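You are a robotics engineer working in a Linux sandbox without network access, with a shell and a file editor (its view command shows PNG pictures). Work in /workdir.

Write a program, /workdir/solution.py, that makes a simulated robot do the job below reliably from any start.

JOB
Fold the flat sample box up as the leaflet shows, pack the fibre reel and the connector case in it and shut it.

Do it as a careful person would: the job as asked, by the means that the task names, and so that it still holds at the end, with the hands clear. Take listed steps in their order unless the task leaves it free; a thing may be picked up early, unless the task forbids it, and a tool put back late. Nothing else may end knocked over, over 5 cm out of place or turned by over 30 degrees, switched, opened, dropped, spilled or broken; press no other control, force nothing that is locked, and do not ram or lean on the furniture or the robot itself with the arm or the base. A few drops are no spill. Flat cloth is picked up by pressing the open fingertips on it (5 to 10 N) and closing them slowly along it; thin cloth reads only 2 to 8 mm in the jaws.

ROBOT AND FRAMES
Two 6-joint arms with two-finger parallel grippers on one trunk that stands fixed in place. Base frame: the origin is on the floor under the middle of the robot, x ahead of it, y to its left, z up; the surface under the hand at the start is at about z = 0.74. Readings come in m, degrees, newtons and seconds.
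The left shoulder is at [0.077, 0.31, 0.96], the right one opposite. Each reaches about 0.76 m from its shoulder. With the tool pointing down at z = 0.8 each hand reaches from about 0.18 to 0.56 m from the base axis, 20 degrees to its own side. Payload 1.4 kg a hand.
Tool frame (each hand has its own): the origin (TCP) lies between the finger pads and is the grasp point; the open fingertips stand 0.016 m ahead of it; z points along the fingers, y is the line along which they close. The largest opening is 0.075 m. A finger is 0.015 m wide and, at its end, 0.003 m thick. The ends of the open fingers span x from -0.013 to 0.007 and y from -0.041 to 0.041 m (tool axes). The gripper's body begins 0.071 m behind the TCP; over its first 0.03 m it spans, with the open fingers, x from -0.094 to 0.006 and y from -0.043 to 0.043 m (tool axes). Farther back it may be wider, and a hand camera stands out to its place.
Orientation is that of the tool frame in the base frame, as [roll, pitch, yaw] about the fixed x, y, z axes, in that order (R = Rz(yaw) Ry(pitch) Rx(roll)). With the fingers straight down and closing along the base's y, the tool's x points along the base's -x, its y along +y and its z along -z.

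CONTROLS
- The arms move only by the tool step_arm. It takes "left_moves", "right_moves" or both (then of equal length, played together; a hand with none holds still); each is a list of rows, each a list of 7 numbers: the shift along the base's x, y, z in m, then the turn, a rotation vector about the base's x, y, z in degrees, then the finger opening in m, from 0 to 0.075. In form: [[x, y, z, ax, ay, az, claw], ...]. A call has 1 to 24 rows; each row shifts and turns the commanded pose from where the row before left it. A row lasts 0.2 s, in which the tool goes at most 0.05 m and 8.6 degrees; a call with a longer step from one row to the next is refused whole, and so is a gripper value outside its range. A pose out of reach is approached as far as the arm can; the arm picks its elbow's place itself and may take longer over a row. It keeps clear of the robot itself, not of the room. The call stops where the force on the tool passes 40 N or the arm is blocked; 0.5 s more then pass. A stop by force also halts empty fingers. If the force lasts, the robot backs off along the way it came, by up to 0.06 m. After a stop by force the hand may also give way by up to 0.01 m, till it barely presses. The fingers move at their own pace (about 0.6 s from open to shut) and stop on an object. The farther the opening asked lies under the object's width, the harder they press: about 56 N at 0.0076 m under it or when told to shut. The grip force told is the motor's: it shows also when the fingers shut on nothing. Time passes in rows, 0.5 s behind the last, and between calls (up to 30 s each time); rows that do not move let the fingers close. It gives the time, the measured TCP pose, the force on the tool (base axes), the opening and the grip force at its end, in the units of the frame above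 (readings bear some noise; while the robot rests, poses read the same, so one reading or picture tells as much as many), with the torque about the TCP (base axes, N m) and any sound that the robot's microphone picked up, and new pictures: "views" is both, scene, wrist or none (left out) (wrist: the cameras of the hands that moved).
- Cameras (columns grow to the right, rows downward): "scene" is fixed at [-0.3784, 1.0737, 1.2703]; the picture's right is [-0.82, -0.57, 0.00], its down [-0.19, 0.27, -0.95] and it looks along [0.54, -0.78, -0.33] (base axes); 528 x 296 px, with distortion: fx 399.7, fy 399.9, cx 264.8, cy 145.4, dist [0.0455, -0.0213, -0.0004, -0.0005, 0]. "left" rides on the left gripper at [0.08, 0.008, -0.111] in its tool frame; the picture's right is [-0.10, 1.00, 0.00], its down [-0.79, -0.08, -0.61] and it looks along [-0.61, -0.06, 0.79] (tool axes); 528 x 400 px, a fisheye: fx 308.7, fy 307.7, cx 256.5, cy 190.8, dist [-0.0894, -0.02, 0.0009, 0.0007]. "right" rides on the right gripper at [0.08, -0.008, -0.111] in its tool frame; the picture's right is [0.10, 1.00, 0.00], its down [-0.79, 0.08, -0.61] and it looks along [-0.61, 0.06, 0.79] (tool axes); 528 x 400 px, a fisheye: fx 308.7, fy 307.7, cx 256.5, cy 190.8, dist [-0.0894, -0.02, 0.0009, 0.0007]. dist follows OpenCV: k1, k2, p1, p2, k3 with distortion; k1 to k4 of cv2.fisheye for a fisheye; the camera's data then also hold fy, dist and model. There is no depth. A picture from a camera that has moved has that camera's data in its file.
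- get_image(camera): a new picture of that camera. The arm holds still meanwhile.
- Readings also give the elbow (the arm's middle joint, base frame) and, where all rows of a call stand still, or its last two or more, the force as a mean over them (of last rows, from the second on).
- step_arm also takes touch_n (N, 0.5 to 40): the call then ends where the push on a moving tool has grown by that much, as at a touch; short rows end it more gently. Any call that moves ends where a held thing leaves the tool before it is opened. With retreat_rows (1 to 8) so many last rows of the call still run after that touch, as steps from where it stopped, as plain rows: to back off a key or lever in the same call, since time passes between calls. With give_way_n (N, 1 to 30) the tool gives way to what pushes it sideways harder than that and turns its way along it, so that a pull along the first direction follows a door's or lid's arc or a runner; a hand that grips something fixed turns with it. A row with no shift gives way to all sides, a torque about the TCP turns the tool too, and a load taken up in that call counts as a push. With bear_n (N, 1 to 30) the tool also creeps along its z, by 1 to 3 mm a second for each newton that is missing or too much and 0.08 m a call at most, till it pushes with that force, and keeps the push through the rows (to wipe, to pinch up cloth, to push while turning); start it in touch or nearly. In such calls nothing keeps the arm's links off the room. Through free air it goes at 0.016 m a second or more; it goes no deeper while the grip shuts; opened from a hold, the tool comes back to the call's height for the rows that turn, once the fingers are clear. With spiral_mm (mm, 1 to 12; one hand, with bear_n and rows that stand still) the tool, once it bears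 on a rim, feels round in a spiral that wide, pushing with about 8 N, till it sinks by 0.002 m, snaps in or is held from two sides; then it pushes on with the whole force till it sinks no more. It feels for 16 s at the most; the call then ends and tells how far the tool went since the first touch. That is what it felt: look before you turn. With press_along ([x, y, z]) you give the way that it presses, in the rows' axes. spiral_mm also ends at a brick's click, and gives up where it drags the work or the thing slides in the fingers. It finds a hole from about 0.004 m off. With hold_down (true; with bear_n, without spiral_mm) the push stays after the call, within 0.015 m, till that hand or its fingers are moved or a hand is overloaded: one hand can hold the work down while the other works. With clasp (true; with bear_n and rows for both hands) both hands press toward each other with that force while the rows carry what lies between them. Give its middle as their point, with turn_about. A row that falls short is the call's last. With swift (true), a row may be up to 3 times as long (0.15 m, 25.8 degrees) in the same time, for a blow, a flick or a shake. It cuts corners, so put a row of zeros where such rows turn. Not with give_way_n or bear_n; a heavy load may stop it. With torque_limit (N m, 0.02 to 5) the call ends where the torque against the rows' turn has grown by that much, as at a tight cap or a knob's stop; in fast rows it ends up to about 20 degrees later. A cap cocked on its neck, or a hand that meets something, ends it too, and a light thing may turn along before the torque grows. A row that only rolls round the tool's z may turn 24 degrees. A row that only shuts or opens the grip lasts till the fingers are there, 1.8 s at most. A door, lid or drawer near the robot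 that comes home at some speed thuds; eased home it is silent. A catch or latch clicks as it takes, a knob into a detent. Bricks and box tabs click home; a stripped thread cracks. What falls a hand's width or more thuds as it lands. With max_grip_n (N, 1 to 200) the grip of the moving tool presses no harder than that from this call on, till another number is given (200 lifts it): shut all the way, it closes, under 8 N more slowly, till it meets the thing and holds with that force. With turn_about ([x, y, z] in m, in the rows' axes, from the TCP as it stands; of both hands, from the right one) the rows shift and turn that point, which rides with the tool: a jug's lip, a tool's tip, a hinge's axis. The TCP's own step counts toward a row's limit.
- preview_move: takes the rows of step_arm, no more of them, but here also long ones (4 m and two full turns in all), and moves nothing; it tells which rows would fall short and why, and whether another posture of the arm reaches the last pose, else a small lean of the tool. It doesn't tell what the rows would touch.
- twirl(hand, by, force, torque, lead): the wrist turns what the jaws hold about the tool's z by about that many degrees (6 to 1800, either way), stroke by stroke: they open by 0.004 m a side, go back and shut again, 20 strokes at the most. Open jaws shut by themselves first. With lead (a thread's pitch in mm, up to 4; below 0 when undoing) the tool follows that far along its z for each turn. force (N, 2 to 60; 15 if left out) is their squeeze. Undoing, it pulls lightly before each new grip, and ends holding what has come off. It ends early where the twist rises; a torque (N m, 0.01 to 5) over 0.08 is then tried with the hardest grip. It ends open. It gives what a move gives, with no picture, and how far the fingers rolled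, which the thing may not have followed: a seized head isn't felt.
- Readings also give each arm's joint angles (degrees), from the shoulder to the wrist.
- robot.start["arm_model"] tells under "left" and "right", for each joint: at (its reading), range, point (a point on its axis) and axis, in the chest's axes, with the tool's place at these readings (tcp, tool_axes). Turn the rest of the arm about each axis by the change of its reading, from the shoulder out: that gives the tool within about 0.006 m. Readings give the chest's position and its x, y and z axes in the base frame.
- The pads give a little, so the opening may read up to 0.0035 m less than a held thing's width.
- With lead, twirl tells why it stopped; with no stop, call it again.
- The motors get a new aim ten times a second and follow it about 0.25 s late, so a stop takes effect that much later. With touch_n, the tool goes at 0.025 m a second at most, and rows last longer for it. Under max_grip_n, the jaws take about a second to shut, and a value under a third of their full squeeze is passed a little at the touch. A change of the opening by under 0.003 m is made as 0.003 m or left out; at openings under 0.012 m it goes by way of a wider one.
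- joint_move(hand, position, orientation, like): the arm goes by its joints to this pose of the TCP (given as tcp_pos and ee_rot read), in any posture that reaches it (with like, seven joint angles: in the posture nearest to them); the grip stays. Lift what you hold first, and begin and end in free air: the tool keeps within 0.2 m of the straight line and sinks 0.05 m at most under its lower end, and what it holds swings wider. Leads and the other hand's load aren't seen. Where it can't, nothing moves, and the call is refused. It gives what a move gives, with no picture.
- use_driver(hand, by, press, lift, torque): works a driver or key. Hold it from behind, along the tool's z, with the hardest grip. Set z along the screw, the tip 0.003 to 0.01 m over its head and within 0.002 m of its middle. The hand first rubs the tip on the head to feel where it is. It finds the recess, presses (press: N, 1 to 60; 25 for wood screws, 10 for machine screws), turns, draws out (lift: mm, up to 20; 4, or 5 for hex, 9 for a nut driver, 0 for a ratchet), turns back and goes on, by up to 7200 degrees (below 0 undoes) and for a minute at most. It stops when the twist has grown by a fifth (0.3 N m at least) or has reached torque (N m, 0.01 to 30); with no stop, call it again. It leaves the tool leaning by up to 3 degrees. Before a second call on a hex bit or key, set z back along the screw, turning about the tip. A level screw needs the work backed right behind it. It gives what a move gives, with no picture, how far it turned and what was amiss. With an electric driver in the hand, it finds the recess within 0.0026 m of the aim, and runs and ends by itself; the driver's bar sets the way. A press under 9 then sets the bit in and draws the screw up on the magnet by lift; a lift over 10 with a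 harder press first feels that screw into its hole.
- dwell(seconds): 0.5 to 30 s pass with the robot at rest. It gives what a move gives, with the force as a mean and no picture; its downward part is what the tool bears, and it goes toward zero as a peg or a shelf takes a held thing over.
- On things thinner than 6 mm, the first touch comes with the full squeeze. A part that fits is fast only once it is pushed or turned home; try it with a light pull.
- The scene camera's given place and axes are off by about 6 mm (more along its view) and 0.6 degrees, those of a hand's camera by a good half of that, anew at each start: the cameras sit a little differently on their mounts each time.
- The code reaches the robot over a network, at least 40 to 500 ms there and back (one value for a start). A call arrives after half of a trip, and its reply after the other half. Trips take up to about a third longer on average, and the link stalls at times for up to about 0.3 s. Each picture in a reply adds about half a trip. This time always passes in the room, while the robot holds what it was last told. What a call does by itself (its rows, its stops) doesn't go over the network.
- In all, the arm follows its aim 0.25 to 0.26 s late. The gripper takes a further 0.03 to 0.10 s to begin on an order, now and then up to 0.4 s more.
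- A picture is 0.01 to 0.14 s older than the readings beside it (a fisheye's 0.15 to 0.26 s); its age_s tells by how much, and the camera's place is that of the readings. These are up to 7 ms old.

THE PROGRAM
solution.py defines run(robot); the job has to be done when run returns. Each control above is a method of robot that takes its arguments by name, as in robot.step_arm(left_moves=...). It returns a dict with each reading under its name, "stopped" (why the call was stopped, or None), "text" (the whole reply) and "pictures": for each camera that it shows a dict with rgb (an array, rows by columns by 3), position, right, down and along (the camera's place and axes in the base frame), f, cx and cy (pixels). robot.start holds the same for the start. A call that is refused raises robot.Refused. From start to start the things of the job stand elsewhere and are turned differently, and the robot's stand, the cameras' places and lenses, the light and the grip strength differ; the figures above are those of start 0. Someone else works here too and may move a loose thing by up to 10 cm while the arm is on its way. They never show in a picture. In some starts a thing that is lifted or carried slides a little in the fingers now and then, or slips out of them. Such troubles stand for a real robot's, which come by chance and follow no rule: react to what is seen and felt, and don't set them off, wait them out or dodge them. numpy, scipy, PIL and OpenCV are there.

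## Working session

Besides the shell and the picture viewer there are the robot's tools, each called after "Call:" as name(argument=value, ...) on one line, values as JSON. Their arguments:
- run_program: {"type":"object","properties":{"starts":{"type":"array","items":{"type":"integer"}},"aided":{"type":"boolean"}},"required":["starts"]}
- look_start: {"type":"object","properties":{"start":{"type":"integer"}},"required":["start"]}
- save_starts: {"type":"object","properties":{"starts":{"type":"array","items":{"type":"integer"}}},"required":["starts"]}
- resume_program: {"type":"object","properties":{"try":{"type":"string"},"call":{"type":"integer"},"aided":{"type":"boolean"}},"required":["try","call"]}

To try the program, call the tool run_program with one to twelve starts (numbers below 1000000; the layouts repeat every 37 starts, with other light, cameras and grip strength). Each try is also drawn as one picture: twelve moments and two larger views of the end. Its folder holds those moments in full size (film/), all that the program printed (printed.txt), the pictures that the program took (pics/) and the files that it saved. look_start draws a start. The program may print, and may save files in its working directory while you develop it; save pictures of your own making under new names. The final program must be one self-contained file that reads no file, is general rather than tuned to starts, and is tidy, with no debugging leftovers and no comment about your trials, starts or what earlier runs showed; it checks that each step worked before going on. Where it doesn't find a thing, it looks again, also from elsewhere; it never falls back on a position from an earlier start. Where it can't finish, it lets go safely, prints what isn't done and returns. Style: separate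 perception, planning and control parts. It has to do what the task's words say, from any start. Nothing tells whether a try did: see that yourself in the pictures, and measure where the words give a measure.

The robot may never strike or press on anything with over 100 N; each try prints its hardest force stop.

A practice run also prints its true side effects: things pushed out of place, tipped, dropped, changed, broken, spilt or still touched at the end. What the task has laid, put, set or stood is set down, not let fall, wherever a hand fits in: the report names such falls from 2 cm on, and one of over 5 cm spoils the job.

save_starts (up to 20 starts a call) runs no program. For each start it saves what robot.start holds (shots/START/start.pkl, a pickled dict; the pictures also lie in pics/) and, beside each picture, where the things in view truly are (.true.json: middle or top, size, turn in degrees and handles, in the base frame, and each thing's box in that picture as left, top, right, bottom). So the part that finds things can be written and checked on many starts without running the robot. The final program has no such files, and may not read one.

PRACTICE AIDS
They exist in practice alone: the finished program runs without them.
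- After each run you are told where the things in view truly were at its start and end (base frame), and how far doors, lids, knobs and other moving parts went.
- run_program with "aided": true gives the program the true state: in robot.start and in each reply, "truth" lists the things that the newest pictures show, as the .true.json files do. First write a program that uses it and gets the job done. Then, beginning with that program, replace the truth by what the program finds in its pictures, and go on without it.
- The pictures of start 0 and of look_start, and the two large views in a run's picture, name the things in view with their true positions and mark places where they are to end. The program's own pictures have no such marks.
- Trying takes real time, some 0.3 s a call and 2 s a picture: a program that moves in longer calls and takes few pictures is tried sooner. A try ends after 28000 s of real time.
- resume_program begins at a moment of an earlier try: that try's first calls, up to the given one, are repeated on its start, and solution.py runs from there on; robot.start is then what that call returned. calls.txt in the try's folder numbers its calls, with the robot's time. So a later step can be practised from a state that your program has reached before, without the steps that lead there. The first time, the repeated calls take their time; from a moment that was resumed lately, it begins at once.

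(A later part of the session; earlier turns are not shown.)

```bash
cd /workdir; cat src/10_arm.py src/50_ctl.py
```

```text
# ---------------------------------------------------------------------------
# Model of the arm (given for the left one; the right one is its mirror image)
# ---------------------------------------------------------------------------

JOINT_AXES = np.array([[0, 0, -1], [0, 1, 0], [0, 1, 0], [0, 1, 0], [-1, 0, 0], [0, 1, 0]], float)
JOINT_POINTS = np.array([[0.06, 0.3, 0.92], [0.08, 0.3, 0.96], [0.08, 0.3, 1.224],
                         [0.02, 0.3, 1.469], [0.02, 0.3, 1.543], [0.02, 0.3, 1.543]])
JOINT_RANGES = np.radians([[-148, 173], [-88, 118], [2, 175], [-88, 88], [2, 178], [-118, 118]])
TOOL_AT_ZERO = frame((0.064, 0.1337, 1.543), rx(90))
MIRROR = np.diag([1.0, -1.0, 1.0, 1.0])
JOINT_STIFFNESS = np.array([80.0, 80, 80, 10, 10, 10])
GEAR_PLAY = np.radians([0.25, 0.1, 0.04, 0.12, 0.2, 0.25])
TIP = 0.016
OPEN = 0.075


def sided(hand, pose):
    return pose if hand == "left" else MIRROR @ pose @ MIRROR


def link_motions(q):
    motions, motion = [], np.eye(4)
    for point, axis, angle in zip(JOINT_POINTS, JOINT_AXES, q):
        motion = motion @ hinge(point, axis, angle)
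        motions.append(motion)
    return motions


def forward(hand, q):
    return sided(hand, link_motions(q)[-1] @ TOOL_AT_ZERO)


def jacobian(hand, q):
    """Shift of the TCP and turn of the tool for each joint, as a 6x6 matrix."""
    motions = link_motions(q)
    tcp = (motions[-1] @ TOOL_AT_ZERO)[:3, 3]
    columns = []
    for motion, point, axis in zip(motions, JOINT_POINTS, JOINT_AXES):
        axis = motion[:3, :3] @ axis
        columns.append(np.r_[np.cross(axis, tcp - apply(motion, point)), axis])
    return (np.array(columns) * ((1,) * 6 if hand == "left" else (1, -1, 1, -1, 1, -1))).T


def inverse(hand, pose):
    """Joint angles for a tool pose, or None if it is too far away."""
    pose = sided(hand, pose)
    x, _, z, tcp = pose[:3].T
    wrist = tcp - 0.044 * x - 0.1663 * z - (0.06, 0.3, 0.96)
    azimuth = np.arctan2(wrist[1], wrist[0])
    out = np.array([np.cos(azimuth), np.sin(azimuth), 0])
    pitch = np.arctan2(z @ out, z[2]) % (2 * np.pi)
    reach, height = wrist @ out - 0.02 - 0.074 * np.sin(pitch), wrist[2] - 0.074 * np.cos(pitch)
    upper, fore = 0.264, np.hypot(0.06, 0.245)
    cosine = (reach ** 2 + height ** 2 - upper ** 2 - fore ** 2) / (2 * upper * fore)
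    if abs(cosine) > 1:
        return None
    bend = np.arccos(cosine)
    shoulder = np.arctan2(reach, height) - np.arctan2(fore * np.sin(bend), upper + fore * cosine)
    elbow = bend + np.arctan2(0.06, 0.245)
    swing = np.arccos(np.clip(z[0] * out[1] - z[1] * out[0], -1, 1))
    q = np.array([-azimuth, shoulder, elbow, pitch - shoulder - elbow, swing, 0.0])
    q[5] = -heading(forward("left", q).T[:3, :3] @ pose[:3, :3])
    return q


def friction_band(q):
    """How far each motor's aim leads its joint in a slow move; the shoulder's grows with its load."""
    lever = np.array([0.264, 0.139, 0.08]) @ np.sin(np.cumsum(q[1:4]) - (0, 0.24, 0))
    return np.radians([0.4, 0.53 + 3.4 * lever, 0.84, 0.74, 0.77, 0.78])


def strain_for(hand, q, wrench):
    """How far the motors' aims must lead for a wrench, and the share of it that they may give:
    a command that lies too far from the arm makes the robot take it as blocked."""
    motion = jacobian(hand, q)
    strain = motion.T @ wrench / JOINT_STIFFNESS
    share = 1 / max(1, norm(motion[:3] @ strain) / 0.09, np.degrees(abs(strain[:3]).max()) / 4.4)
    return share * strain, share


def joint_room(q):
    """Least distance of any joint from its end, in degrees; negative if out of reach."""
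    if q is None:
        return -90.0
    stretch = (q[2] - np.radians(22)) / 2.4
    return np.degrees(min((q - JOINT_RANGES[:, 0]).min(), (JOINT_RANGES[:, 1] - q).min(), stretch))


class ArmModel:
    """Where the tool truly is for given motor angles: a shifted base and joint zeros."""

    SPREAD = np.r_[0.012, 0.008, 0.006, 0.005, 0.008, 0.002, np.radians([0.4, 0.5, 0.5, 2.5, 2, 2.5])]

    def __init__(self, hand, errors=np.zeros(12)):
        self.hand, self.errors = hand, errors
        foot = sided(hand, frame(JOINT_POINTS[0]))
        self.base = foot @ from_vector(errors[:6]) @ inv(foot)

    def tool(self, q):
        return self.base @ forward(self.hand, q + self.errors[6:])

    def joints(self, pose):
        q = inverse(self.hand, inv(self.base) @ pose)
        return None if q is None else q - self.errors[6:]

    def hull(self, q, width):
        return carried(self.base, hull(self.hand, q + self.errors[6:], width))


# ---------------------------------------------------------------------------
# Control
# ---------------------------------------------------------------------------

def read_pose(reading, hand):
    rotation = Rotation.from_euler("xyz", reading[hand + "_ee_rot"], degrees=True).as_matrix()
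    return frame(reading[hand + "_tcp_pos"], rotation)


class Goal:
    """A tool pose with the finger opening and the force that the tool is to exert there.

    The force is given in base axes; it acts at the point `at` of the tool frame.
    """

    def __init__(self, pose, width=None, force=(0, 0, 0), at=(0, 0, TIP)):
        self.pose, self.width = pose, width
        self.wrench = np.r_[force, np.cross(pose[:3, :3] @ at, force)].astype(float)


class Servo:
    """One soft arm. Its command leads the aim by what friction and the wanted force take."""

    def __init__(self, hand, reading):
        self.hand = hand
        self.command = read_pose(reading, hand)
        self.width = reading[hand + "_width"]
        self.wrench = np.zeros(6)
        self.band = np.radians([[0, -0.1, -0.25, 0, 0, 0], [0] * 6]).T
        self.doubt = np.tile(np.diag(np.radians([0.25, 0.12]) ** 2), (6, 1, 1))
        self.drag = np.zeros(6)
        self.play = np.zeros(6)
        self.aim = self.learnt_at = inverse(hand, self.command)
        self.update(reading)

    def update(self, reading):
        q = np.radians(np.delete(reading[self.hand + "_joint angles"], 2))
        finer = inverse(self.hand, read_pose(reading, self.hand))
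        if finer is not None and abs(finer - q).max() < 0.004:
            q = (q + finer) / 2
        commanded = inverse(self.hand, self.command)
        if commanded is not None:
            self.strain = commanded - q
            self.play = GEAR_PLAY * np.tanh(2 * np.degrees(self.strain))
        self.q = q - self.play

    def row(self, q, width, wrench):
        """The row that aims the joints at q."""
        half = friction_band(q) + GEAR_PLAY + self.band[:, 1]
        self.drag = np.clip(self.drag + 10 * (q - self.aim) / half, -1, 1)
        self.aim, self.width, self.wrench = q, width, wrench
        lead = self.band[:, 0] + self.drag * half
        motors = q + lead + strain_for(self.hand, q, wrench)[0]
        target = forward(self.hand, np.clip(motors, *(JOINT_RANGES + (0.01, -0.01)).T))
        shift = target[:3, 3] - self.command[:3, 3]
        swing = np.degrees(rotation_vector(target @ inv(self.command)))
        self.command = target
        return np.r_[shift, swing, width]

    def learn(self):
        """After a move through free air: what the dragged joints miss is missing in their lead.
        A Kalman filter keeps the middle and the extra width of each joint's friction band."""
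        change = min(norm((self.aim - self.learnt_at)[1:4]), 0.5) / np.sin(self.aim[2] - 0.2) ** 2
        self.doubt[:, 0, 0] += (np.array([0.003, 0.008, 0.01, 0.006, 0.003, 0.003]) * change) ** 2 + 0.0005 ** 2
        self.learnt_at = self.aim
        for j in np.flatnonzero(abs(self.drag) > 0.99):
            sides = np.array([1, np.sign(self.drag[j])])
            gain = self.doubt[j] @ sides / (sides @ self.doubt[j] @ sides + np.radians(0.22) ** 2)
            self.band[j] += gain * np.clip(self.aim[j] - self.q[j], -0.025, 0.025)
            self.doubt[j] -= np.outer(gain, sides @ self.doubt[j])


class Rig:
    """Both arms, driven by true tool poses in the base frame."""

    def __init__(self, robot):
        self.robot, self.reading = robot, robot.start
        self.servos = {hand: Servo(hand, robot.start) for hand in HANDS}
        self.calibration = Calibration()

    def model(self, hand):
        return self.calibration.models[hand]

    def tool(self, hand):
        """Where the tool is."""
        return self.model(hand).tool(self.servos[hand].q)

    def aim(self, hand):
        """Where the tool was last sent."""
        return self.model(hand).tool(self.servos[hand].aim)

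    def width(self, hand):
        return self.reading[hand + "_width"]

    def joints(self, hand, pose):
        q = self.model(hand).joints(pose)
        if joint_room(q) < 0:
            raise Trouble(f"the {hand} hand cannot reach {pose[:3, 3].round(3)}")
        return q

    def play(self, tracks, **options):
        """Play lists of (joint angles, opening, wrench), one list a hand, side by side."""
        count = max(len(track) for track in tracks.values())
        rows = {hand: [] for hand in tracks}
        for i in range(count):
            steps = {hand: self.servos[hand].row(*track[min(i, len(track) - 1)])
                     for hand, track in tracks.items()}
            parts = int(max(max(norm(s[:3]) / 0.048, norm(s[3:6]) / 8.3) for s in steps.values())) + 1
            for hand, step in steps.items():
                rows[hand] += [[float(v) for v in (*step[:6] / parts, step[6])]] * parts
        count = len(next(iter(rows.values())))
        calls = -(-count // 24)
        for first in range(0, count, -(-count // calls)):
            last = first + -(-count // calls)
            self.reading = self.robot.step_arm(
                **{hand + "_moves": moves[first:last] for hand, moves in rows.items()}, **options)
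            if self.reading["stopped"]:
                break
        upset = self.reading["stopped"] or "out of reach" in self.reading["text"]
        for hand, servo in self.servos.items():
            if upset and hand in tracks:
                servo.command = read_pose(self.reading, hand)
            servo.update(self.reading)
            if upset and hand in tracks:
                servo.aim, servo.drag, servo.wrench = servo.q, np.zeros(6), np.zeros(6)
        return not upset

    def line(self, hand, goals, step=0.008, degrees=3):
        """Track through goals on straight lines from the present aim; it eases out and rests."""
        servo = self.servos[hand]
        poses, widths, wrenches, marks = [self.aim(hand)], [servo.width], [servo.wrench], [0.0]
        for goal in goals:
            goal = goal if isinstance(goal, Goal) else Goal(goal)
            marks.append(marks[-1] + max(norm(goal.pose[:3, 3] - poses[-1][:3, 3]) / step,
                                         np.degrees(norm(rotation_vector(goal.pose @ inv(poses[-1])))) / degrees,
                                         norm(goal.wrench[:3] - wrenches[-1][:3]) / 4, 0.3))
            poses.append(goal.pose)
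            widths.append(widths[-1] if goal.width is None else goal.width)
            wrenches.append(goal.wrench)
        speeds = np.r_[0.5, np.ones(max(0, int(marks[-1] - 0.5))), 0.6, 0.25]
        track = []
        for at in np.interp(np.cumsum(speeds) * marks[-1] / speeds.sum(), marks, range(len(marks))):
            i = min(int(at), len(marks) - 2)
            t = at - i
            track.append((self.joints(hand, blend(poses[i], poses[i + 1], t)),
                          widths[i] + t * (widths[i + 1] - widths[i]),
                          wrenches[i] + t * (wrenches[i + 1] - wrenches[i])))
        return track + track[-1:]

    def swing(self, hand, way, width):
        """Track through joint angles, for long ways through free air."""
        way = np.array([self.servos[hand].aim, *way])
        marks = np.cumsum([0, *(np.degrees(abs(np.diff(way, axis=0)) / (4, 3.5, 5, 6, 6, 7.5)).max(1) + 0.01)])
        speeds = np.r_[0.35, 0.7, np.ones(max(0, int(marks[-1] - 1.5))), 0.7, 0.4, 0.15, 0]
        at = marks[-1] * np.cumsum(speeds) / speeds.sum()
        joints = np.array([np.interp(at, marks, angles) for angles in way.T]).T
        return [(q, width, np.zeros(6)) for q in joints]

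    def move(self, hand, *goals, step=0.008, degrees=3, **options):
        return self.play({hand: self.line(hand, goals, step, degrees)}, **options)

    def grip(self, hand, width, rows=4, **options):
        servo = self.servos[hand]
        return self.play({hand: [(servo.aim, width, servo.wrench)] * rows}, **options)

    def grasp(self, hand, force):
        """Shut the fingers with a force; returns the opening at which they stop."""
        self.grip(hand, 0.0, rows=7, max_grip_n=force)
        return self.width(hand)

    def settle(self, hand, tolerance=0.002, tries=2):
        """In free air, nudge the joints that lie farthest off until the fingertips are where they were sent."""
        servo = self.servos[hand]
        servo.learn()
        for _ in range(tries):
            error = servo.aim - servo.q
            motion = jacobian(hand, servo.q)
            misses = (motion[:3] + np.cross(motion[3:].T, TIP * self.tool(hand)[:3, 2]).T) * error
            if norm(misses.sum(1)) < tolerance:
                break
            choices = np.array(list(product((0, 1), repeat=6)))
            scatter = (norm(motion[:3], axis=0) * np.radians(0.15)) ** 2
            left = norm((1 - choices) @ misses.T, axis=1) ** 2 + choices @ scatter
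            chosen = choices[left.argmin()] > 0
            if not chosen.any():
                break
            same = chosen & (servo.drag * np.sign(error) > 0.99)
            servo.band[same, 0] += 0.4 * error[same]
            servo.drag = np.where(chosen, np.sign(error), 0.6 * servo.drag)
            self.grip(hand, servo.width, rows=2)
            servo.learn()

    def look(self, hand):
        """A new picture from a hand's camera, placed by the calibration."""
        picture = Picture(self.robot.get_image(camera=hand)["pictures"][hand])
        if hand in self.calibration.mounts:
            picture.pose = self.tool(hand) @ self.calibration.mounts[hand]
        return picture
```

```bash
cd /workdir; cat src/20_box.py src/62_ways.py
```

```text
# ---------------------------------------------------------------------------
# Model of the box. Box frame: origin on the table under the middle of the floor panel,
# y toward the lid, z up. A sign s (+1 or -1) names the side toward +x or -x.
# ---------------------------------------------------------------------------

CARD = 0.003
HALF_X, HALF_Y, WALL = 0.0865, 0.0765, 0.043
EAR_Y, LID_Y, FLAP_Y, WING_X, TUCK = 0.0731, 0.1196, 0.2626, 0.0822, 0.035


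def _panels():
    """name: (parent, point on the crease, axis that folds it up, outline in the flat blank)."""
    def both(half):
        return half + [(-x, y) for x, y in half[::-1]]

    table = {
        "floor": (None, (0, 0), (1, 0, 0), both([(86.5, -76.5), (86.5, 76.5)])),
        "front": ("floor", (0, -76.5), (-1, 0, 0), both([(87.5, -119.5), (87.5, -76.5)])),
        "rim": ("front", (0, -119.5), (-1, 0, 0), both([(84, -126.3), (84, -119.5)])),
        "inner": ("rim", (0, -126.3), (-1, 0, 0), both(
            [(29, -168), (31, -170.8), (63, -170.8), (65, -168), (81.3, -168), (83.5, -126.3)])),
        "back": ("floor", (0, 76.5), (1, 0, 0), both([(86.5, 76.5), (86.5, 119.6)])),
        "lid": ("back", (0, 119.6), (1, 0, 0), both([(82.2, 119.6), (82.2, 262.6)])),
        "flap": ("lid", (0, 262.6), (1, 0, 0), both([(78.5, 262.6), (65, 297.5)])),
    }
    for s in (1, -1):
        def put(name, parent, point, axis, outline):
            table[name, s] = (parent, (s * point[0], point[1]), axis,
                              [(s * x, y) for x, y in outline][::s])
        put("side", "floor", (86.5, 0), (0, -s, 0),
            [(86.5, -73.1), (129.5, -73.1), (129.5, 73.1), (86.5, 73.1)])
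        put("front ear", ("side", s), (108, -73.1), (-1, 0, 0),
            [(89.5, -129), (117, -129), (127.5, -107), (127.5, -73.1), (89.5, -73.1)])
        put("back ear", ("side", s), (108, 73.1), (1, 0, 0),
            [(89.5, 73.1), (127.5, 73.1), (127.5, 103), (117, 124), (89.5, 124)])
        put("wing", "lid", (82.2, 190), (0, -s, 0),
            [(82.2, 124), (92, 129), (102, 138), (110.5, 149.5), (117.2, 163), (117.2, 243.5),
             (82.2, 256)])
    return {name: (parent, np.r_[np.array(point) / 1000, CARD / 2], axis, np.array(outline) / 1000)
            for name, (parent, point, axis, outline) in table.items()}


PANELS = _panels()


def panel_poses(folds):
    """Motion of each panel from the flat blank, for crease angles given in degrees."""
    poses = {None: np.eye(4)}
    for name, (parent, point, axis, _) in PANELS.items():
        angle = folds.get(name, 0)
        poses[name] = poses[parent] @ hinge(point, axis, np.radians(angle)) if angle else poses[parent]
    return poses


def _borders(outline):
    """Half planes (a, b, c) with a x + b y + c <= 0 inside the outline's convex hull."""
    return ConvexHull(outline).equations


BORDERS = {name: _borders(panel[3]) for name, panel in PANELS.items()}


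class Box:
    """The box as it is believed to be: its pose and the angles of its creases."""

    def __init__(self, pose, folds=()):
        self.pose, self.folds = pose, dict(folds)
        self.motions = panel_poses(self.folds)
        self.raised = [name for name in PANELS if self.motions[name][2, 2] < 0.998]

    def at(self, pose):
        return Box(pose, self.folds)

    def folded(self, folds):
        return Box(self.pose, {**self.folds, **folds})

    def angle(self, name):
        return self.folds.get(name, 0)

    def point(self, x, y, z=CARD):
        return apply(self.pose, (x, y, z))

    def crease(self, name, along=0):
        """Frame on a crease: x across the parent panel, y along the crease, z out of the parent."""
        parent, point, axis, _ = PANELS[name]
        local = frame(point + along * abs(np.array(axis)), np.array([np.cross(axis, UP), axis, UP]).T)
        return self.pose @ self.motions[parent] @ local

    def corners(self):
        return np.concatenate([apply(self.pose @ self.motions[name], np.c_[outline, 0 * outline[:, 0]])
                               for name, (_, _, _, outline) in PANELS.items()])

    def middle(self):
        """About the centre of mass."""
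        return self.point(0, 0.055, 0)

    def gap(self, balls, ignored=()):
        """Least distance from balls to the panels that stand off the table."""
        least = 1.0
        for name in self.raised:
            if name not in ignored:
                points = apply(inv(self.pose @ self.motions[name]), balls[:, :3])
                beside = (points[:, :2] @ BORDERS[name][:, :2].T + BORDERS[name][:, 2]).max(1)
                off = np.hypot(np.maximum(beside, 0), points[:, 2] - CARD / 2)
                least = min(least, (off - CARD / 2 - balls[:, 3]).min())
        return least


class Hold:
    """Shut fingers that press a spot of the card onto the table."""

    def __init__(self, hand, spot, rotation, press, cost=0.0):
        self.hand, self.spot, self.rotation, self.press, self.cost = hand, spot, rotation, press, cost
        self.corner = lowest_corner(rotation)

    def goal(self, height=0.0, force=(0, 0, 0)):
        return Goal(placed(self.spot + height * UP, self.rotation, self.corner), 0.0, force, self.corner)

    def pressing(self, against=(0, 0, 0)):
        """Press, and meet the level part of a force that the other hand puts on the card."""
        along = self.rotation[:, 2] * 0.3 * self.press * max(0, 1 - norm(against) / 4)
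        return self.goal(0, (along - 0.7 * np.asarray(against)) * (1, 1, 0) - self.press * UP)

    def keys(self):
        return [self.pressing()]

    @classmethod
    def options(cls, hand, spots, press):
        s = 1 if hand == "left" else -1
        for spot, direction, angle, camera in product(spots, (75, 105, 135), (12, 27, 40), (-90, 90, 180)):
            yield cls(hand, spot, tilted(s * direction, angle, s * (direction + camera)), press, 0.0001 * angle)


class Drag(Hold):
    """Fingers that press on the card and slide it over the table."""

    def __init__(self, hand, spot, rotation, shift, cost=0.0):
        super().__init__(hand, spot, rotation, 8.0, cost)
        self.shift = shift

    def sliding(self, share):
        force = self.press * (0.55 * self.shift / norm(self.shift) - UP)
        pose = placed(self.spot + share * self.shift, self.rotation, self.corner)
        return Goal(pose, 0.0, force, self.corner)

    def keys(self):
        return [self.sliding(0), self.sliding(1)]

    @classmethod
    def options(cls, hand, spots, shift):
        s = 1 if hand == "left" else -1
        for (rank, spot), angle, camera in product(enumerate(spots), (3, 15), (90, 135, 180, 225)):
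            rotation = tilted(np.degrees(np.arctan2(0.3 * s - spot[1], 0.06 - spot[0])), angle, s * camera)
            yield cls(hand, spot, rotation, shift, 0.0002 * angle + 0.003 * rank)


class Carry:
    """Fingers that take a standing wall by its faces and lead the box to another pose."""

    def __init__(self, hand, grasp, poses, cost=0.0):
        self.hand, self.grasp, self.poses, self.cost = hand, grasp, poses, cost

    def goal(self, pose, height=0.0, width=0.0):
        return Goal(frame(height * UP) @ pose @ self.grasp, width)

    def keys(self):
        return [self.goal(pose, 0, 0.03) for pose in self.poses[::max(1, len(self.poses) // 3)] + self.poses[-1:]]

    @classmethod
    def options(cls, hand, box, wall, poses):
        level = box.at(np.eye(4))
        for along, camera, lean in product((0, -0.045, 0.045), (90, -90), (0, -18, 18)):
            middle = apply(ry_frame(box.angle(wall) - 90), (0.003 * (wall == "front"), 0, 0.024))
            grasp = level.crease(wall, along) @ placed(middle, stance(camera, lean))
            yield cls(hand, grasp, poses, 0.0002 * abs(lean) + 0.02 * abs(along))


def ry_frame(degrees):
    return frame(rotation=ry(degrees))


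class Stroke:
    """The way of the fingertips round a crease, in the crease's frame; angles are the panel's."""

    MIDDLE = np.array([0.001, 0, TIP])

    def __init__(self, hand, crease, length, moment, camera, tilt, lean, cost=0.0):
        self.hand, self.crease, self.length, self.moment, self.cost = hand, crease, length, moment, cost
        self.camera, self.tilt, self.lean = camera, tilt, lean

    def rotation(self, angle):
        return ry(-self.tilt) @ stance(self.camera, self.lean)

    def ahead(self, direction, angle=0):
        """How far the shut fingertips reach from their middle in a direction."""
        along = self.rotation(angle)[::2].T @ direction
        return abs(along[:2]) @ (0.006, 0.003)

    def goal(self, tip, force=(0, 0), angle=0):
        pose = self.crease @ placed((tip[0], 0, tip[1]), self.rotation(angle), self.MIDDLE)
        return Goal(pose, 0.0, self.crease[:3, :3] @ (force[0], 0, force[1]))

    def tip_of(self, tool):
        return apply(inv(self.crease) @ tool, self.MIDDLE)[::2]

    @staticmethod
    def axes(angle):
        """Directions out along the panel and round the crease."""
        cosine, sine = np.cos(np.radians(angle)), np.sin(np.radians(angle))
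        return np.array([-cosine, sine]), np.array([sine, cosine])

    def behind(self, angle, radius):
        """Where the fingertips are when they push on the panel's outer face."""
        out, onward = self.axes(angle)
        return radius * out - (CARD / 2 + self.ahead(onward, angle)) * onward

    def angle_of(self, tip, near):
        """The panel's angle, near a guess, when the fingertips push on its outer face."""
        out, onward = self.axes(near)
        return near + np.degrees(np.arctan2(tip @ onward + CARD / 2 + self.ahead(onward, near), tip @ out))

    def force(self, angle, inward, share=1.0):
        out, onward = self.axes(angle)
        return share * self.moment / self.length * onward - inward * out


class Prise(Stroke):
    """Upright fingertips bear on the cut edge of a flat panel and lift it by friction."""

    def rotation(self, angle):
        return ry(-self.tilt) @ rz(-8 * np.sign(self.camera * self.lean)) @ stance(self.camera, self.lean)

    def top(self):
        return 42 if self.length < 0.1 else 30

    def grip(self):
        return 3 + 1.8 * self.moment / self.length

    def offset(self):
        return np.array([-self.ahead((1, 0)), self.ahead((0, -1))])

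    def tip(self, angle):
        out, onward = self.axes(angle)
        return self.length * out - CARD / 2 * onward + self.offset()

    def keys(self):
        return [self.goal(self.tip(angle), self.force(angle, self.grip())) for angle in (0, self.top())]

    @classmethod
    def options(cls, hand, crease, length, moment):
        for camera, lean in product((90, -90), (5, -5, 18, -18)):
            yield cls(hand, crease, length, moment, camera, -1, lean, 0.0002 * abs(lean))


class Sweep(Stroke):
    """The fingers reach under a lifted panel and lay it over, flat onto its parent."""

    DEPTH = 0.009

    def tip(self, angle, depth=DEPTH):
        flush = 99 - self.tilt
        if angle >= flush:
            return self.behind(angle, self.length - depth)
        out, onward = self.axes(angle)
        up, forward = self.axes(flush)
        return self.length * out - CARD / 2 * onward - depth * up - self.ahead(forward) * forward

    def pushing(self, angle, depth=DEPTH, share=1.0):
        inward = np.interp(angle + self.tilt, (30, 80), (3, 1))
        return self.goal(self.tip(angle, depth), share * self.force(angle, inward))

    def keys(self):
        return [self.pushing(angle) for angle in (22, 100, 170)]

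    @classmethod
    def options(cls, hand, crease, length, moment):
        for camera, tilt, lean in product((90, -90), (35, 22, 12), (0, 20, -20)):
            yield cls(hand, crease, length, moment, camera, tilt, lean, 0.0001 * (35 - tilt + abs(lean)))


class Tuck(Stroke):
    """The fingertips lead an ear round its upright crease. They push it low, to spare the side."""

    def rotation(self, angle):
        down = -np.sign(self.crease[2, 1])
        upright = np.array([[1, 0, 0], [0, 0, down], [0, -down, 0]])
        tilt = np.interp(angle, (30, 140), (13, -6))
        return rx(down * tilt) @ rz(down * self.lean) @ ry(self.camera) @ upright

    def pushing(self, angle, share=1.0):
        return self.goal(self.behind(angle, self.length), self.force(angle, 0, share), angle)

    def keys(self):
        return [self.pushing(angle) for angle in (-12, 90, 165)]

    @classmethod
    def options(cls, hand, crease, length, moment):
        for camera, lean in product((0, -25, 25), (0, -12, 12, -25)):
            yield cls(hand, crease, length, moment, camera, 0, lean, 0.0001 * (abs(camera) + abs(lean)))


class Roll(Stroke):
    """The inner finger of the open hand raises the front wall and rolls the inner wall over,
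    while the outer finger backs the front wall. The angle is that of the inner wall."""

    RIM, RADIUS, DEPTH = 0.0068, 0.029, 0.012

    def rotation(self, angle):
        return ry(-np.interp(angle, (200, 255), (self.tilt, 0))) @ stance(self.camera, self.lean)

    def pushing(self, angle, share=1.0):
        wall = min(angle, 90)
        out, onward = self.axes(angle)
        rim = WALL * self.axes(wall)[0] + self.RIM * self.axes((wall + angle) / 2)[0]
        rotation = self.rotation(angle)
        across, up = ry(-np.interp(angle, (200, 255), (self.tilt, 0)))[::2, ::2].T
        if angle < 99 - self.tilt:
            tip = rim + (self.RADIUS + self.DEPTH) * out - self.DEPTH * self.axes(99 - self.tilt)[0]
        else:
            tip = rim + self.RADIUS * out
        pad = tip - CARD / 2 * onward - 0.003 * across * (across @ onward > 0)
        width = 0.038 if angle < 185 else max((pad - (-0.002, WALL)) @ across, 0.0095)
        middle = pad - across * width / 2
        lever = np.interp(angle, (80, 110), (self.length, self.RADIUS + self.RIM))
        push = self.moment / lever * onward - np.interp(angle, (30, 70, 120), (3, 1.5, 0)) * out
        if angle > 150:
            push = np.array([max(push[0], 0) + 1, push[1]])
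        pose = self.crease @ placed((middle[0], 0, middle[1]), rotation, self.MIDDLE)
        return Goal(pose, width, share * self.crease[:3, :3] @ (push[0], 0, push[1]))

    def keys(self):
        return [self.pushing(angle) for angle in (20, 90, 170, 270)]

    @classmethod
    def options(cls, hand, crease, length, moment):
        for camera, lean in product((90, -90), (0, 15, -15)):
            yield cls(hand, crease, length, moment, camera, 14, lean, 0.0002 * abs(lean))


class Close(Stroke):
    """The fingertips raise the back wall by the lid and lay the lid over. The angle is the lid's."""

    LID = FLAP_Y - LID_Y

    def rotation(self, angle):
        return ry(-np.interp(angle, (100, 175), (self.tilt, 5))) @ stance(self.camera, self.lean)

    def pushing(self, angle, share=1.0, wall=None):
        wall = min(0.85 * angle, 90) if wall is None else wall
        out, onward = self.axes(angle)
        root, flush = WALL * self.axes(wall)[0], 99 - self.tilt
        depth = np.interp(angle, (20, 60, 120), (0.014, 0.018, 0.03))
        if angle >= flush:
            tip = root + self.behind(angle, self.LID - depth)
        else:
            up, forward = self.axes(flush)
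            tip = root + self.LID * out - depth * up - (self.ahead(forward) + CARD / 2) * forward
        return self.goal(tip, share * self.force(angle, np.interp(angle, (30, 70), (1.5, 0.4))), angle)

    def keys(self):
        return [self.pushing(angle) for angle in np.linspace(*self.span, 4)]

    @classmethod
    def options(cls, hand, crease, length, moment, span):
        for camera, tilt, lean in product((90, -90), (25, 12), (0, 18, -18)):
            option = cls(hand, crease, length, moment, camera, tilt, lean, 0.0001 * (25 - tilt + abs(lean)))
            option.span = span
            yield option


class Transfer:
    """Fingers that take an item by its sides and set it down elsewhere."""

    def __init__(self, hand, item, grasp, target, cost=0.0):
        self.hand, self.item, self.grasp, self.target, self.cost = hand, item, grasp, target, cost
        self.loose = item.size[1] + 0.012

    def goal(self, pose, width, height=0.0):
        return Goal(frame(height * UP) @ pose @ self.grasp, width)

    def keys(self):
        return [self.goal(self.item.pose, OPEN), self.goal(self.target, self.loose),
                self.goal(self.target, self.loose, 0.04)]

    @staticmethod
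    def grasps(item):
        for camera, lean in product(range(0, 360, 30 if item.name == "reel" else 180), (0, 15, -15, 30, -28, 45)):
            yield placed((0, 0, 0.012), stance(camera, lean), (0, 0, 0.008)), 0.0001 * abs(lean)
```

```bash
cd /workdir; cat src/70_act.py src/80_job.py; cat dev/dj.py dev/exp_e2e.py; cat solution.py
```

```text
# ---------------------------------------------------------------------------
# Control: the moves of the job
# ---------------------------------------------------------------------------

class Worker:
    """Carries out what the planner has chosen."""

    def __init__(self, rig, planner):
        self.rig, self.planner = rig, planner
        self.hold = None

    def go(self, hand, goal):
        """Through free air to a goal; the other hand makes way if it has to."""
        rig = self.rig
        end = rig.joints(hand, goal.pose)
        width = rig.servos[hand].width if goal.width is None else goal.width
        way, lack = self.planner.route(hand, end, width)
        if lack > 0.006 and self.hold is None and not self.rests(other(hand)):
            self.retire(other(hand))
            way, lack = self.planner.route(hand, end, width)
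        if lack > 0.025:
            raise Trouble(f"the {hand} hand has no free way")
        rig.play({hand: rig.swing(hand, way, width)})
        rig.servos[hand].learn()

    def rests(self, hand):
        return norm(self.rig.aim(hand)[:3, 3] - rest_pose(hand)[:3, 3]) < 0.02

    def retire(self, hand):
        if self.hold and self.hold.hand == hand:
            self.let_go()
        if not self.rests(hand):
            way, _ = self.planner.route(hand, self.rig.joints(hand, rest_pose(hand)), self.rig.servos[hand].width)
            self.rig.play({hand: self.rig.swing(hand, way, self.rig.servos[hand].width)})

    def make_way(self, option):
        """Send the other hand off if it stands where an option is to be carried out."""
        reach = self.planner.reach(option.hand, option.keys())
        if reach.balls is not None and reach.leeway_to(self.planner.parked(other(option.hand))) < 0.012:
            self.retire(other(option.hand))

    def press(self, hold):
        if hold is self.hold:
            return
        self.let_go()
        self.make_way(hold)
        self.go(hold.hand, hold.goal(0.06))
        self.rig.move(hold.hand, hold.goal(0.008), hold.goal(), hold.pressing())
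        hold.spot = np.r_[apply(self.rig.tool(hold.hand), hold.corner)[:2], hold.spot[2]]
        self.hold = hold

    def let_go(self):
        if self.hold:
            hold, self.hold = self.hold, None
            hold.spot = np.r_[apply(self.rig.tool(hold.hand), hold.corner)[:2], hold.spot[2]]
            self.rig.move(hold.hand, hold.goal(), hold.goal(0.065), step=0.012)

    def follow(self, hand, goals, **options):
        """One goal a row, while the holding hand meets the force."""
        tracks = {hand: goals}
        if self.hold:
            tracks[self.hold.hand] = [self.hold.pressing(goal.wrench[:3]) for goal in goals]
        return self.rig.play({name: [(self.rig.joints(name, goal.pose), goal.width, goal.wrench) for goal in track]
                              for name, track in tracks.items()}, **options)

    def rise(self, hand, height=0.06):
        self.rig.move(hand, Goal(frame(height * UP) @ self.rig.aim(hand)), step=0.012)

    def above(self, goal, height):
        return Goal(frame(height * UP) @ goal.pose, goal.width)

    def drag(self, drag):
        self.press(drag)
        self.hold = None
        rows = int(norm(drag.shift) / 0.006) + 2
        self.follow(drag.hand, [drag.sliding(share) for share in np.r_[np.linspace(0, 1, rows), 1, 1]])
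        self.hold = drag
        self.let_go()

    def carry(self, carry):
        rig, hand, first, last = self.rig, carry.hand, carry.poses[0], carry.poses[-1]
        self.let_go()
        self.make_way(carry)
        self.go(hand, carry.goal(first, 0.05, 0.03))
        rig.move(hand, carry.goal(first, 0, 0.03))
        rig.settle(hand)
        thickness = rig.grasp(hand, 20)
        if thickness > 0.001:
            rig.move(hand, *[carry.goal(pose, 0.003) for pose in carry.poses], carry.goal(last), degrees=2.5)
            rig.settle(hand, 0.002, 1)
        rig.grip(hand, 0.03)
        self.rise(hand, 0.055)

    def prise(self, stroke):
        """Lift a flat panel far enough for it to stay ajar. Returns the angle that it reached."""
        rig, hand, grip = self.rig, stroke.hand, stroke.grip()
        edge, down = stroke.tip(0), -7.5
        self.go(hand, stroke.goal(edge + (-0.012, 0.05)))
        rig.move(hand, stroke.goal(edge + (-0.009, 0.006)))
        rig.settle(hand, 0.003)
        rig.move(hand, stroke.goal(edge - (0.009, 0)), stroke.goal(edge - (0.009, 0.001), (0, down)), step=0.003)
        landed = stroke.tip_of(rig.tool(hand))
        edge[1] = landed[1] + 0.001
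        self.follow(hand, [stroke.goal(edge - (0.008 * (1 - share), 0.001), (share * 8, down * (1 - share / 3)))
                           for share in (0.2, 0.4, 0.6, 0.8, 1, 1)]
                    + [stroke.goal(edge - (0, 0.001), (grip, down))] * 2 + [stroke.goal(edge, (grip, down / 2))] * 2)
        self.note("land", 1000 * (landed - stroke.tip(0)), 1000 * (stroke.tip_of(rig.tool(hand)) - stroke.tip(0)))
        edge[0] = stroke.tip_of(rig.tool(hand))[0]
        shift = edge - stroke.tip(0)
        aim = reached = best = 0
        for _ in range(14 if abs(shift[0]) < 0.012 else 0):
            aims = np.minimum(aim + np.array([1, 2, 3]) * min(2.2, 0.16 / stroke.length), reached + 16)
            aim = aims[-1]
            self.follow(hand, [stroke.goal(shift + stroke.tip(angle),
                                           stroke.force(reached + 3, grip, min(1, 0.4 + angle / 16)))
                               for angle in aims])
            x, z = stroke.tip_of(rig.tool(hand)) - shift - stroke.offset()
            reached = np.degrees(np.arctan2(z, -x) + CARD / 2 / stroke.length)
            self.note("prise", aim, reached, 1000 * (np.hypot(x, z) - stroke.length))
            if np.hypot(x, z) < 0.85 * stroke.length:
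                break
            best = max(best, reached)
            if reached > stroke.top() - 2:
                break
        self.follow(hand, [stroke.goal(shift + stroke.tip(best), stroke.force(best, grip / 2, 0.7)),
                           stroke.goal(shift + stroke.tip(0.8 * best) + (0, 0.002)),
                           stroke.goal(stroke.tip(0.6 * best) + (-0.006, 0.005)),
                           stroke.goal(stroke.tip(0.6 * best) + (-0.012, 0.012))])
        self.rise(hand, 0.045)
        return best

    def note(self, *what):
        pass

    def sweep(self, stroke, start, end):
        """Lay a panel that stands ajar over to the angle `end`, and let it spring back."""
        rig, hand = self.rig, stroke.hand
        low = -CARD / 2 + stroke.ahead((0, -1)) + 0.001
        depth = next((d for d in (0.009, 0.0075, 0.006) if stroke.tip(start, d)[1] > low), 0.005)
        under = stroke.tip(start - 3, depth)
        under[1] = max(under[1], low)
        self.go(hand, stroke.goal((under[0] - 0.016, stroke.length + 0.025)))
        rig.move(hand, stroke.goal(under - (0.013, 0)))
        rig.settle(hand)
        rig.move(hand, stroke.goal(under), step=0.004)
        angles = np.r_[np.arange(start, end - 12, 5.5), end - np.array([9, 6, 3.5, 1.5, 0, 0])]
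        self.follow(hand, [stroke.pushing(angle, depth, min(1, (angle - start + 3) / 15)) for angle in angles])
        aim = end
        for _ in range(3):
            reached = stroke.angle_of(stroke.tip_of(rig.tool(hand)), end)
            self.note("sweep", aim, reached, 1000 * (norm(stroke.tip_of(rig.tool(hand))) - stroke.length))
            if reached > end - 1.2:
                break
            aim += min(0.8 * (end - reached), 8)
            self.follow(hand, [stroke.pushing(aim, depth)] * 2)
        angles = np.linspace(aim, 70, 11)[1:]
        self.follow(hand, [stroke.pushing(angle, depth, max(0, (angle - 100) / 90)) for angle in angles])
        self.rise(hand, 0.045)
        return reached

    def tuck(self, stroke, start, end):
        """Lead an ear from its angle round to the angle `end`, and let it spring back."""
        rig, hand = self.rig, stroke.hand
        ready = stroke.pushing(start - 16, 0)
        self.go(hand, self.above(ready, 0.055))
        rig.move(hand, ready)
        rig.settle(hand)
        angles = np.r_[np.arange(start - 10, end - 12, 6), end - np.array([9, 6, 3.5, 1.5, 0, 0])]
        self.follow(hand, [stroke.pushing(angle, np.clip((angle - start) / 15, 0, 1)) for angle in angles])
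        aim = end
        for _ in range(3):
            reached = stroke.angle_of(stroke.tip_of(rig.tool(hand)), end)
            self.note("tuck", aim, reached, 1000 * (norm(stroke.tip_of(rig.tool(hand))) - stroke.length))
            if reached > end - 1.5:
                break
            aim += min(0.8 * (end - reached), 8)
            self.follow(hand, [stroke.pushing(aim)] * 2)
        self.follow(hand, [stroke.pushing(angle, 0) for angle in np.linspace(aim, 62, 12)[1:]])
        self.rise(hand, 0.055)
        return reached

    def roll(self, stroke, start):
        """Raise the front wall, roll the inner wall over the ears and squeeze it home."""
        rig, hand = self.rig, stroke.hand
        ready = stroke.pushing(start, 0)
        ready.pose = frame(-0.014 * stroke.crease[:3, 0]) @ ready.pose
        self.go(hand, self.above(ready, 0.05))
        rig.move(hand, ready)
        rig.settle(hand)
        rig.move(hand, stroke.pushing(start, 0), step=0.005)
        for angles in (np.arange(start, 90, 3.5), np.arange(90, 180, 6), np.arange(180, 271, 5)):
            self.follow(hand, [stroke.pushing(angle, min(1, (angle - start + 2) / 10)) for angle in angles],
                        max_grip_n=20)
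            self.note("roll", angles[-1], 1000 * rig.width(hand))
        thickness = rig.grasp(hand, 25)
        self.note("roll", 1000 * thickness)
        rig.grip(hand, 0.022)
        self.rise(hand, 0.055)

    def close(self, stroke, wall):
        """Push the lid, which leans back on the back wall, through the stroke's span of angles."""
        rig, hand = self.rig, stroke.hand
        start, end = stroke.span
        ready = stroke.pushing(start, 0, wall)
        ready.pose = frame(-0.016 * stroke.crease[:3, 0]) @ ready.pose
        self.go(hand, self.above(ready, 0.045))
        rig.move(hand, ready)
        rig.settle(hand)
        rig.move(hand, stroke.pushing(start, 0, wall), step=0.005)
        angles = np.r_[np.arange(start, end, 2.5), end]
        for first in range(0, len(angles), 12):
            self.follow(hand, [stroke.pushing(angle, min(1, (angle - start + 2) / 12),
                                              min(wall + 0.85 * (angle - start), 90))
                               for angle in angles[first:first + 12]])
            self.note("close", angles[first:first + 12][-1])


# ---------------------------------------------------------------------------
# The job
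# ---------------------------------------------------------------------------

class Job:
    def __init__(self, rig, room, box):
        self.rig = rig
        self.planner = Planner(rig, room, box)
        self.tactics = Tactics(self.planner)
        self.worker = Worker(rig, self.planner)

    @property
    def box(self):
        return self.planner.box

    def expect(self, folds):
        self.planner.box = self.box.folded(folds)

    def position(self, steps, focus):
        """Move the box until it lies well for some steps."""
        for _ in range(3):
            worth, move = self.tactics.place_for(self.box, steps, focus)
            self.worker.note("position", 1000 * worth, move)
            if move is None:
                return
            if isinstance(move, Carry):
                self.worker.carry(move)
                self.planner.box = self.box.at(move.poses[-1])
            else:
                self.worker.drag(move)
                self.planner.box = self.box.at(frame(move.shift) @ self.box.pose)
            self.observe()
            if self.tactics.worth(self.box, steps, worth - 0.004) > worth - 0.004:
                return

    def ready(self, method, name):
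        """Plan a stroke and put the holding hand in place."""
        plan = method(self.box, name, self.worker.hold)
        self.worker.note("plan", name, 1000 * plan.worth, plan.stroke, plan.hold)
        if plan.worth < -0.03:
            raise Trouble(f"the hands cannot get at the {kind(name)}")
        self.worker.press(plan.hold)
        return plan.stroke

    def ajar(self, name, least):
        for _ in range(4):
            if self.box.angle(name) >= least:
                return
            reached = self.worker.prise(self.ready(self.tactics.prise, name))
            self.expect({name: max(0, 0.55 * reached - 4)})
            self.observe(name)
        if self.box.angle(name) < least:
            raise Trouble(f"the {kind(name)} cannot be lifted")

    def fold_over(self, name, focus, low, high, end):
        """Crease a panel until it comes to rest between two angles."""
        self.position([(self.tactics.prise, name), (self.tactics.sweep, name)], focus)
        self.ajar(name, 12)
        for _ in range(3):
            self.worker.sweep(self.ready(self.tactics.sweep, name), self.box.angle(name), end)
            self.expect({name: (low + high) / 2})
            self.observe(name)
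            if self.box.angle(name) >= low:
                break
            end = min(174, end + ((low + high) / 2 - self.box.angle(name)) / 0.85)

    def tuck_ear(self, name, low, high, end):
        self.position([(self.tactics.tuck, name)], (name[1] * 0.06, -0.07 if name[0] == "front ear" else 0.07))
        for _ in range(3):
            self.worker.tuck(self.ready(self.tactics.tuck, name), self.box.angle(name), end)
            self.expect({name: (low + high) / 2})
            self.observe(name)
            if self.box.angle(name) >= low:
                break
            end = min(174, end + ((low + high) / 2 - self.box.angle(name)) / 0.85)

    def roll_front(self):
        self.position([(self.tactics.prise, "front"), (self.tactics.roll, "front")], (0, -0.06))
        self.ajar("front", 9)
        self.worker.roll(self.ready(self.tactics.roll, "front"), self.box.angle("front") + 0.5 * self.box.angle("rim"))
        self.expect({"front": 90, "rim": 90, "inner": 90})
        self.observe("front")

    def raise_back(self):
        self.position([(self.tactics.prise, "back"), (self.tactics.raise_lid, "back")], (0, 0.12))
        self.ajar("back", 5)
        stroke = self.ready(self.tactics.raise_lid, "back")
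        stroke.span = (self.box.angle("back") + self.box.angle("lid"), stroke.span[1])
        self.worker.close(stroke, self.box.angle("back"))

    def transfer(self, name, targets):
        item = self.planner.items[name]
        ranking = []
        for hand in HANDS:
            grasps = [Transfer(hand, item, grasp, item.pose, cost) for grasp, cost in Transfer.grasps(item)]
            grasps = [entry[1] for entry in self.planner.ranked(hand, grasps, None, [name])[:8] if entry[0] > -0.02]
            options = [Transfer(hand, item, each.grasp, target, each.cost + cost)
                       for each in grasps for target, cost in targets]
            ranking += self.planner.ranked(hand, options, None, [name])[:1]
        worth, move, _ = max(ranking, key=lambda entry: entry[0])
        self.worker.note("transfer", name, 1000 * worth, move.hand, move.target[:3, 3])
        rig, hand = self.rig, move.hand
        self.worker.let_go()
        self.worker.make_way(move)
        self.worker.go(hand, move.goal(item.pose, OPEN, 0.05))
        rig.move(hand, move.goal(item.pose, OPEN))
        rig.settle(hand)
        rig.grasp(hand, 15)
        height = 0.012 if move.target[2, 3] < TABLE_Z + 0.001 else 0.062
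        rig.move(hand, move.goal(item.pose, 0, height), move.goal(move.target, 0, height),
                 move.goal(move.target, 0, 0.006), step=0.012, degrees=4)
        rig.settle(hand)
        rig.move(hand, move.goal(move.target, 0, -0.001), step=0.003)
        rig.grip(hand, move.loose)
        self.worker.rise(hand, 0.06)
        item.pose = move.target
"""dev job: truth-based observation, logging, checkpoints"""
from h import *
import h as H, sol
TN={'front':'front wall','rim':'wall top','inner':'inner wall','back':'back wall','lid':'lid','flap':'lid flap'}
for s,w in((-1,'left'),(1,'right')):
    TN['side',s]=w+' side';TN['front ear',s]=w+' front ear';TN['back ear',s]=w+' back ear';TN['wing',s]=w+' lid wing'
def tfolds(): return {k:H.SPY.truth['flat sample box '+v]['now'] for k,v in TN.items() if 'flat sample box '+v in H.SPY.truth}
def tpose():
    T=H.SPY.truth;b=T['flat sample box'];F=H.SPY.fresh;num=0j
    for n,ax in(('front wall',-1),('back wall',1),('left side',1j),('right side',-1j)):
        t=F.get('flat sample box '+n)
        if t:
            d=np.array(t['pivot'])-b['centre'];num+=complex(d[0],d[1])/(ax*1j)+.12*complex(*t['axis'][:2])/ax
    return on_table(*b['centre'][:2],np.angle(num))
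def titem(n):
    t=H.SPY.truth[{'reel':'fibre reel','case':'connector case'}[n]];return frame((*t['centre'][:2],t['foot_top_z'][0]),rz(t['yaw']))
def fmt(x):
    if isinstance(x,(float,np.floating)): return f'{x:.0f}'
    if isinstance(x,np.ndarray) and abs(x).max()>1.5: return str(x.round(1))
    if isinstance(x,Stroke): return f'{type(x).__name__}:{x.hand[0]}({x.camera},{x.tilt},{x.lean})@{x.crease[:2,3].round(2)}'
    if isinstance(x,Hold): return f'{type(x).__name__}:{x.hand[0]}@{x.spot[:2].round(2)}z{x.rotation[:2,2].round(1)}'
    if isinstance(x,Carry): return f'Carry:{x.hand[0]}->{x.poses[-1][:2,3].round(2)},{np.degrees(heading(x.poses[-1])):.0f}'
    return str(x)
WATCH=[]
def note(self,*w):
    f=tfolds();e='='+'+'.join(f'{f[n]:.0f}' for n in WATCH) if w[0] in('prise','sweep','tuck','roll','close') else ''
    print(*(map(fmt,w[1:]) if e else ['\n'+w[0],*map(fmt,w[1:])]),end=e+' | ',sep=',' if e else ' ',flush=True)
Worker.note=note
def watch(*n): WATCH[:]=n
def state(l=''):
    f=tfolds();B=tpose();print(f'\n[{H.SPY.n}] {l}',*[f"{SHORT[TN[k]]}={v:.0f}" for k,v in f.items() if abs(v)>.6],B[:2,3].round(3),f'{np.degrees(heading(B)):.1f}','tilt',H.SPY.truth['flat sample box']['tilt'],end=' ',flush=True)
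class TrueJob(Job):
    pics=True
    def observe(s,name=None):
        if s.pics: snap()
        s.planner.box=Box(s.off@tpose(),tfolds());state('obs')
        for n,i in s.planner.items.items(): i.pose=s.off@titem(n)
def calib(rig):
    P={k:Picture(v) for k,v in rig.robot.start['pictures'].items()};cal=rig.calibration
    tr=lambda h,T:rig.play({h:rig.swing(h,[rig.joints(h,T)],OPEN)})
    for h in HANDS: cal.mounts[h]=find_camera_mount([P[h]],inv(read_pose(rig.reading,h))@P[h].told)
    b,sc=search_blank(list(P.values()));cal.new_place(b);tr('right',rest_pose('right'))
    for h,s in(('left',1),('right',-1)):
        for (x,y,z),c,l,r in [((.36,.10,.93),150,-10,0),((.36,.06,.85),110,0,0),((.33,-.04,.83),170,10,20),((.40,.0,.85),80,-10,-15),((.30,.1,.82),120,20,-20)]:
            T=frame((x,y*s+.03,z),stance(c*s,l,r*s))
            if joint_room(rig.model(h).joints(T))<4: continue
            tr(h,T);rig.settle(h);p=rig.look(h);f=fit_blank(p,search_blank([p],cal.place())[0])
            if f is None: print(h,'nofit');continue
            cal.add(h,rig.servos[h].q,*f);w=cal.solve()
        tr(h,rest_pose(h))
def steps(robot,make,todo,upto=None):
    spy,job,label=begin(robot)
    try:
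        if job is None: job=make(spy);ck(job,'start');label='start'
        names=['start']+[n for n,_ in todo]
        for n,f in todo[names.index(label):]:
            f(job);print();ck(job,n)
            if n==upto: break
    except BaseException: traceback.print_exc(limit=-3,file=sys.stdout)
    finally: finish()
import sys; sys.path.insert(0,'/workdir/dev')
from dj import *
def make(spy):
    rig=Rig(spy);spy.rig=rig;calib(rig);snap()
    job=TrueJob(rig,Room(.19,.5,on_table(.619,.13,np.radians(-8))),Box(rig.calibration.place()));job.off=rig.calibration.place()@inv(tpose())
    job.planner.items={n:Item(n,job.off@titem(n)) for n in('reel','case')};return job
def park(j):
    j.transfer('case',[(on_table(.45,-.43,a),0) for a in(0,1.57,3.14,-1.57)]);j.transfer('reel',[(on_table(.33,-.43,a),0) for a in np.arange(0,6,.5)]);j.observe()
def W(n,f): return lambda j:(watch(*n),f(j))
todo=[('park',park)]
for s in(1,-1): todo+=[(f'side{s}',W([('side',s)],lambda j,s=s:j.fold_over(('side',s),(s*.06,0),84,91,158)))]
for e in('front ear','back ear'):
  for s in(1,-1): todo+=[(f'{e[0]}ear{s}',W([(e,s),('side',s)],lambda j,s=s,e=e:j.tuck_ear((e,s),84,92,160)))]
def run(robot): steps(robot,make,todo,'side-1')
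import sys; sys.path.insert(0,'/workdir/dev')
from dj import *
def run(robot):
    spy,j,label=begin(robot);rig=j.rig;w=j.worker;name=('side',1);watch(name)
    try:
        j.position([(j.tactics.prise,name),(j.tactics.sweep,name)],(.06,0));s=j.ready(j.tactics.prise,name);ck(j,'held');hand=s.hand
        for lean,yaw in((5,8),(0,0)):
            s.crease=Box(j.off@tpose()).crease(name,0);s.rotation=lambda a:ry(1)@rz(-yaw*np.sign(s.camera))@stance(s.camera,lean);edge=s.tip(0)
            def N(l):
                C=Box(j.off@tpose()).crease(name,0);t=apply(inv(C)@rig.tool(hand),s.MIDDLE)[::2]-s.tip(0);v=rig.servos[hand]
                print(l,(t*1000).round(1),'st',np.degrees(v.strain[1:4]).round(1),'dr',v.drag[1:4].round(1),'a',tfolds()[name])
            w.go(hand,s.goal(edge+(-.012,.05)));rig.move(hand,s.goal(edge+(-.009,.006)));rig.settle(hand,.003)
            rig.move(hand,s.goal(edge-(.009,0)),s.goal(edge-(.009,.001),(0,-7.5)),step=.003);N('land');snap(hand)
            for sh in(.2,.4,.6,.8,1): w.follow(hand,[s.goal(edge-(.008*(1-sh),.001),(sh*8,-7.5*(1-sh/3)))]);N(sh)
            w.follow(hand,[s.goal(edge-(0,.001),(7.5,-7.5))]*2);N('seat');snap(hand)
            w.follow(hand,[s.goal(edge,(7.5,-3.7))]*2);N('ease');snap(hand)
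            w.follow(hand,[s.goal(edge,(2,-3.7)),s.goal(edge-(.004,0)),s.goal(edge+(-.01,.01))]);w.rise(hand,.04)
    except BaseException: traceback.print_exc(limit=-3,file=sys.stdout)
    finally: finish()
```

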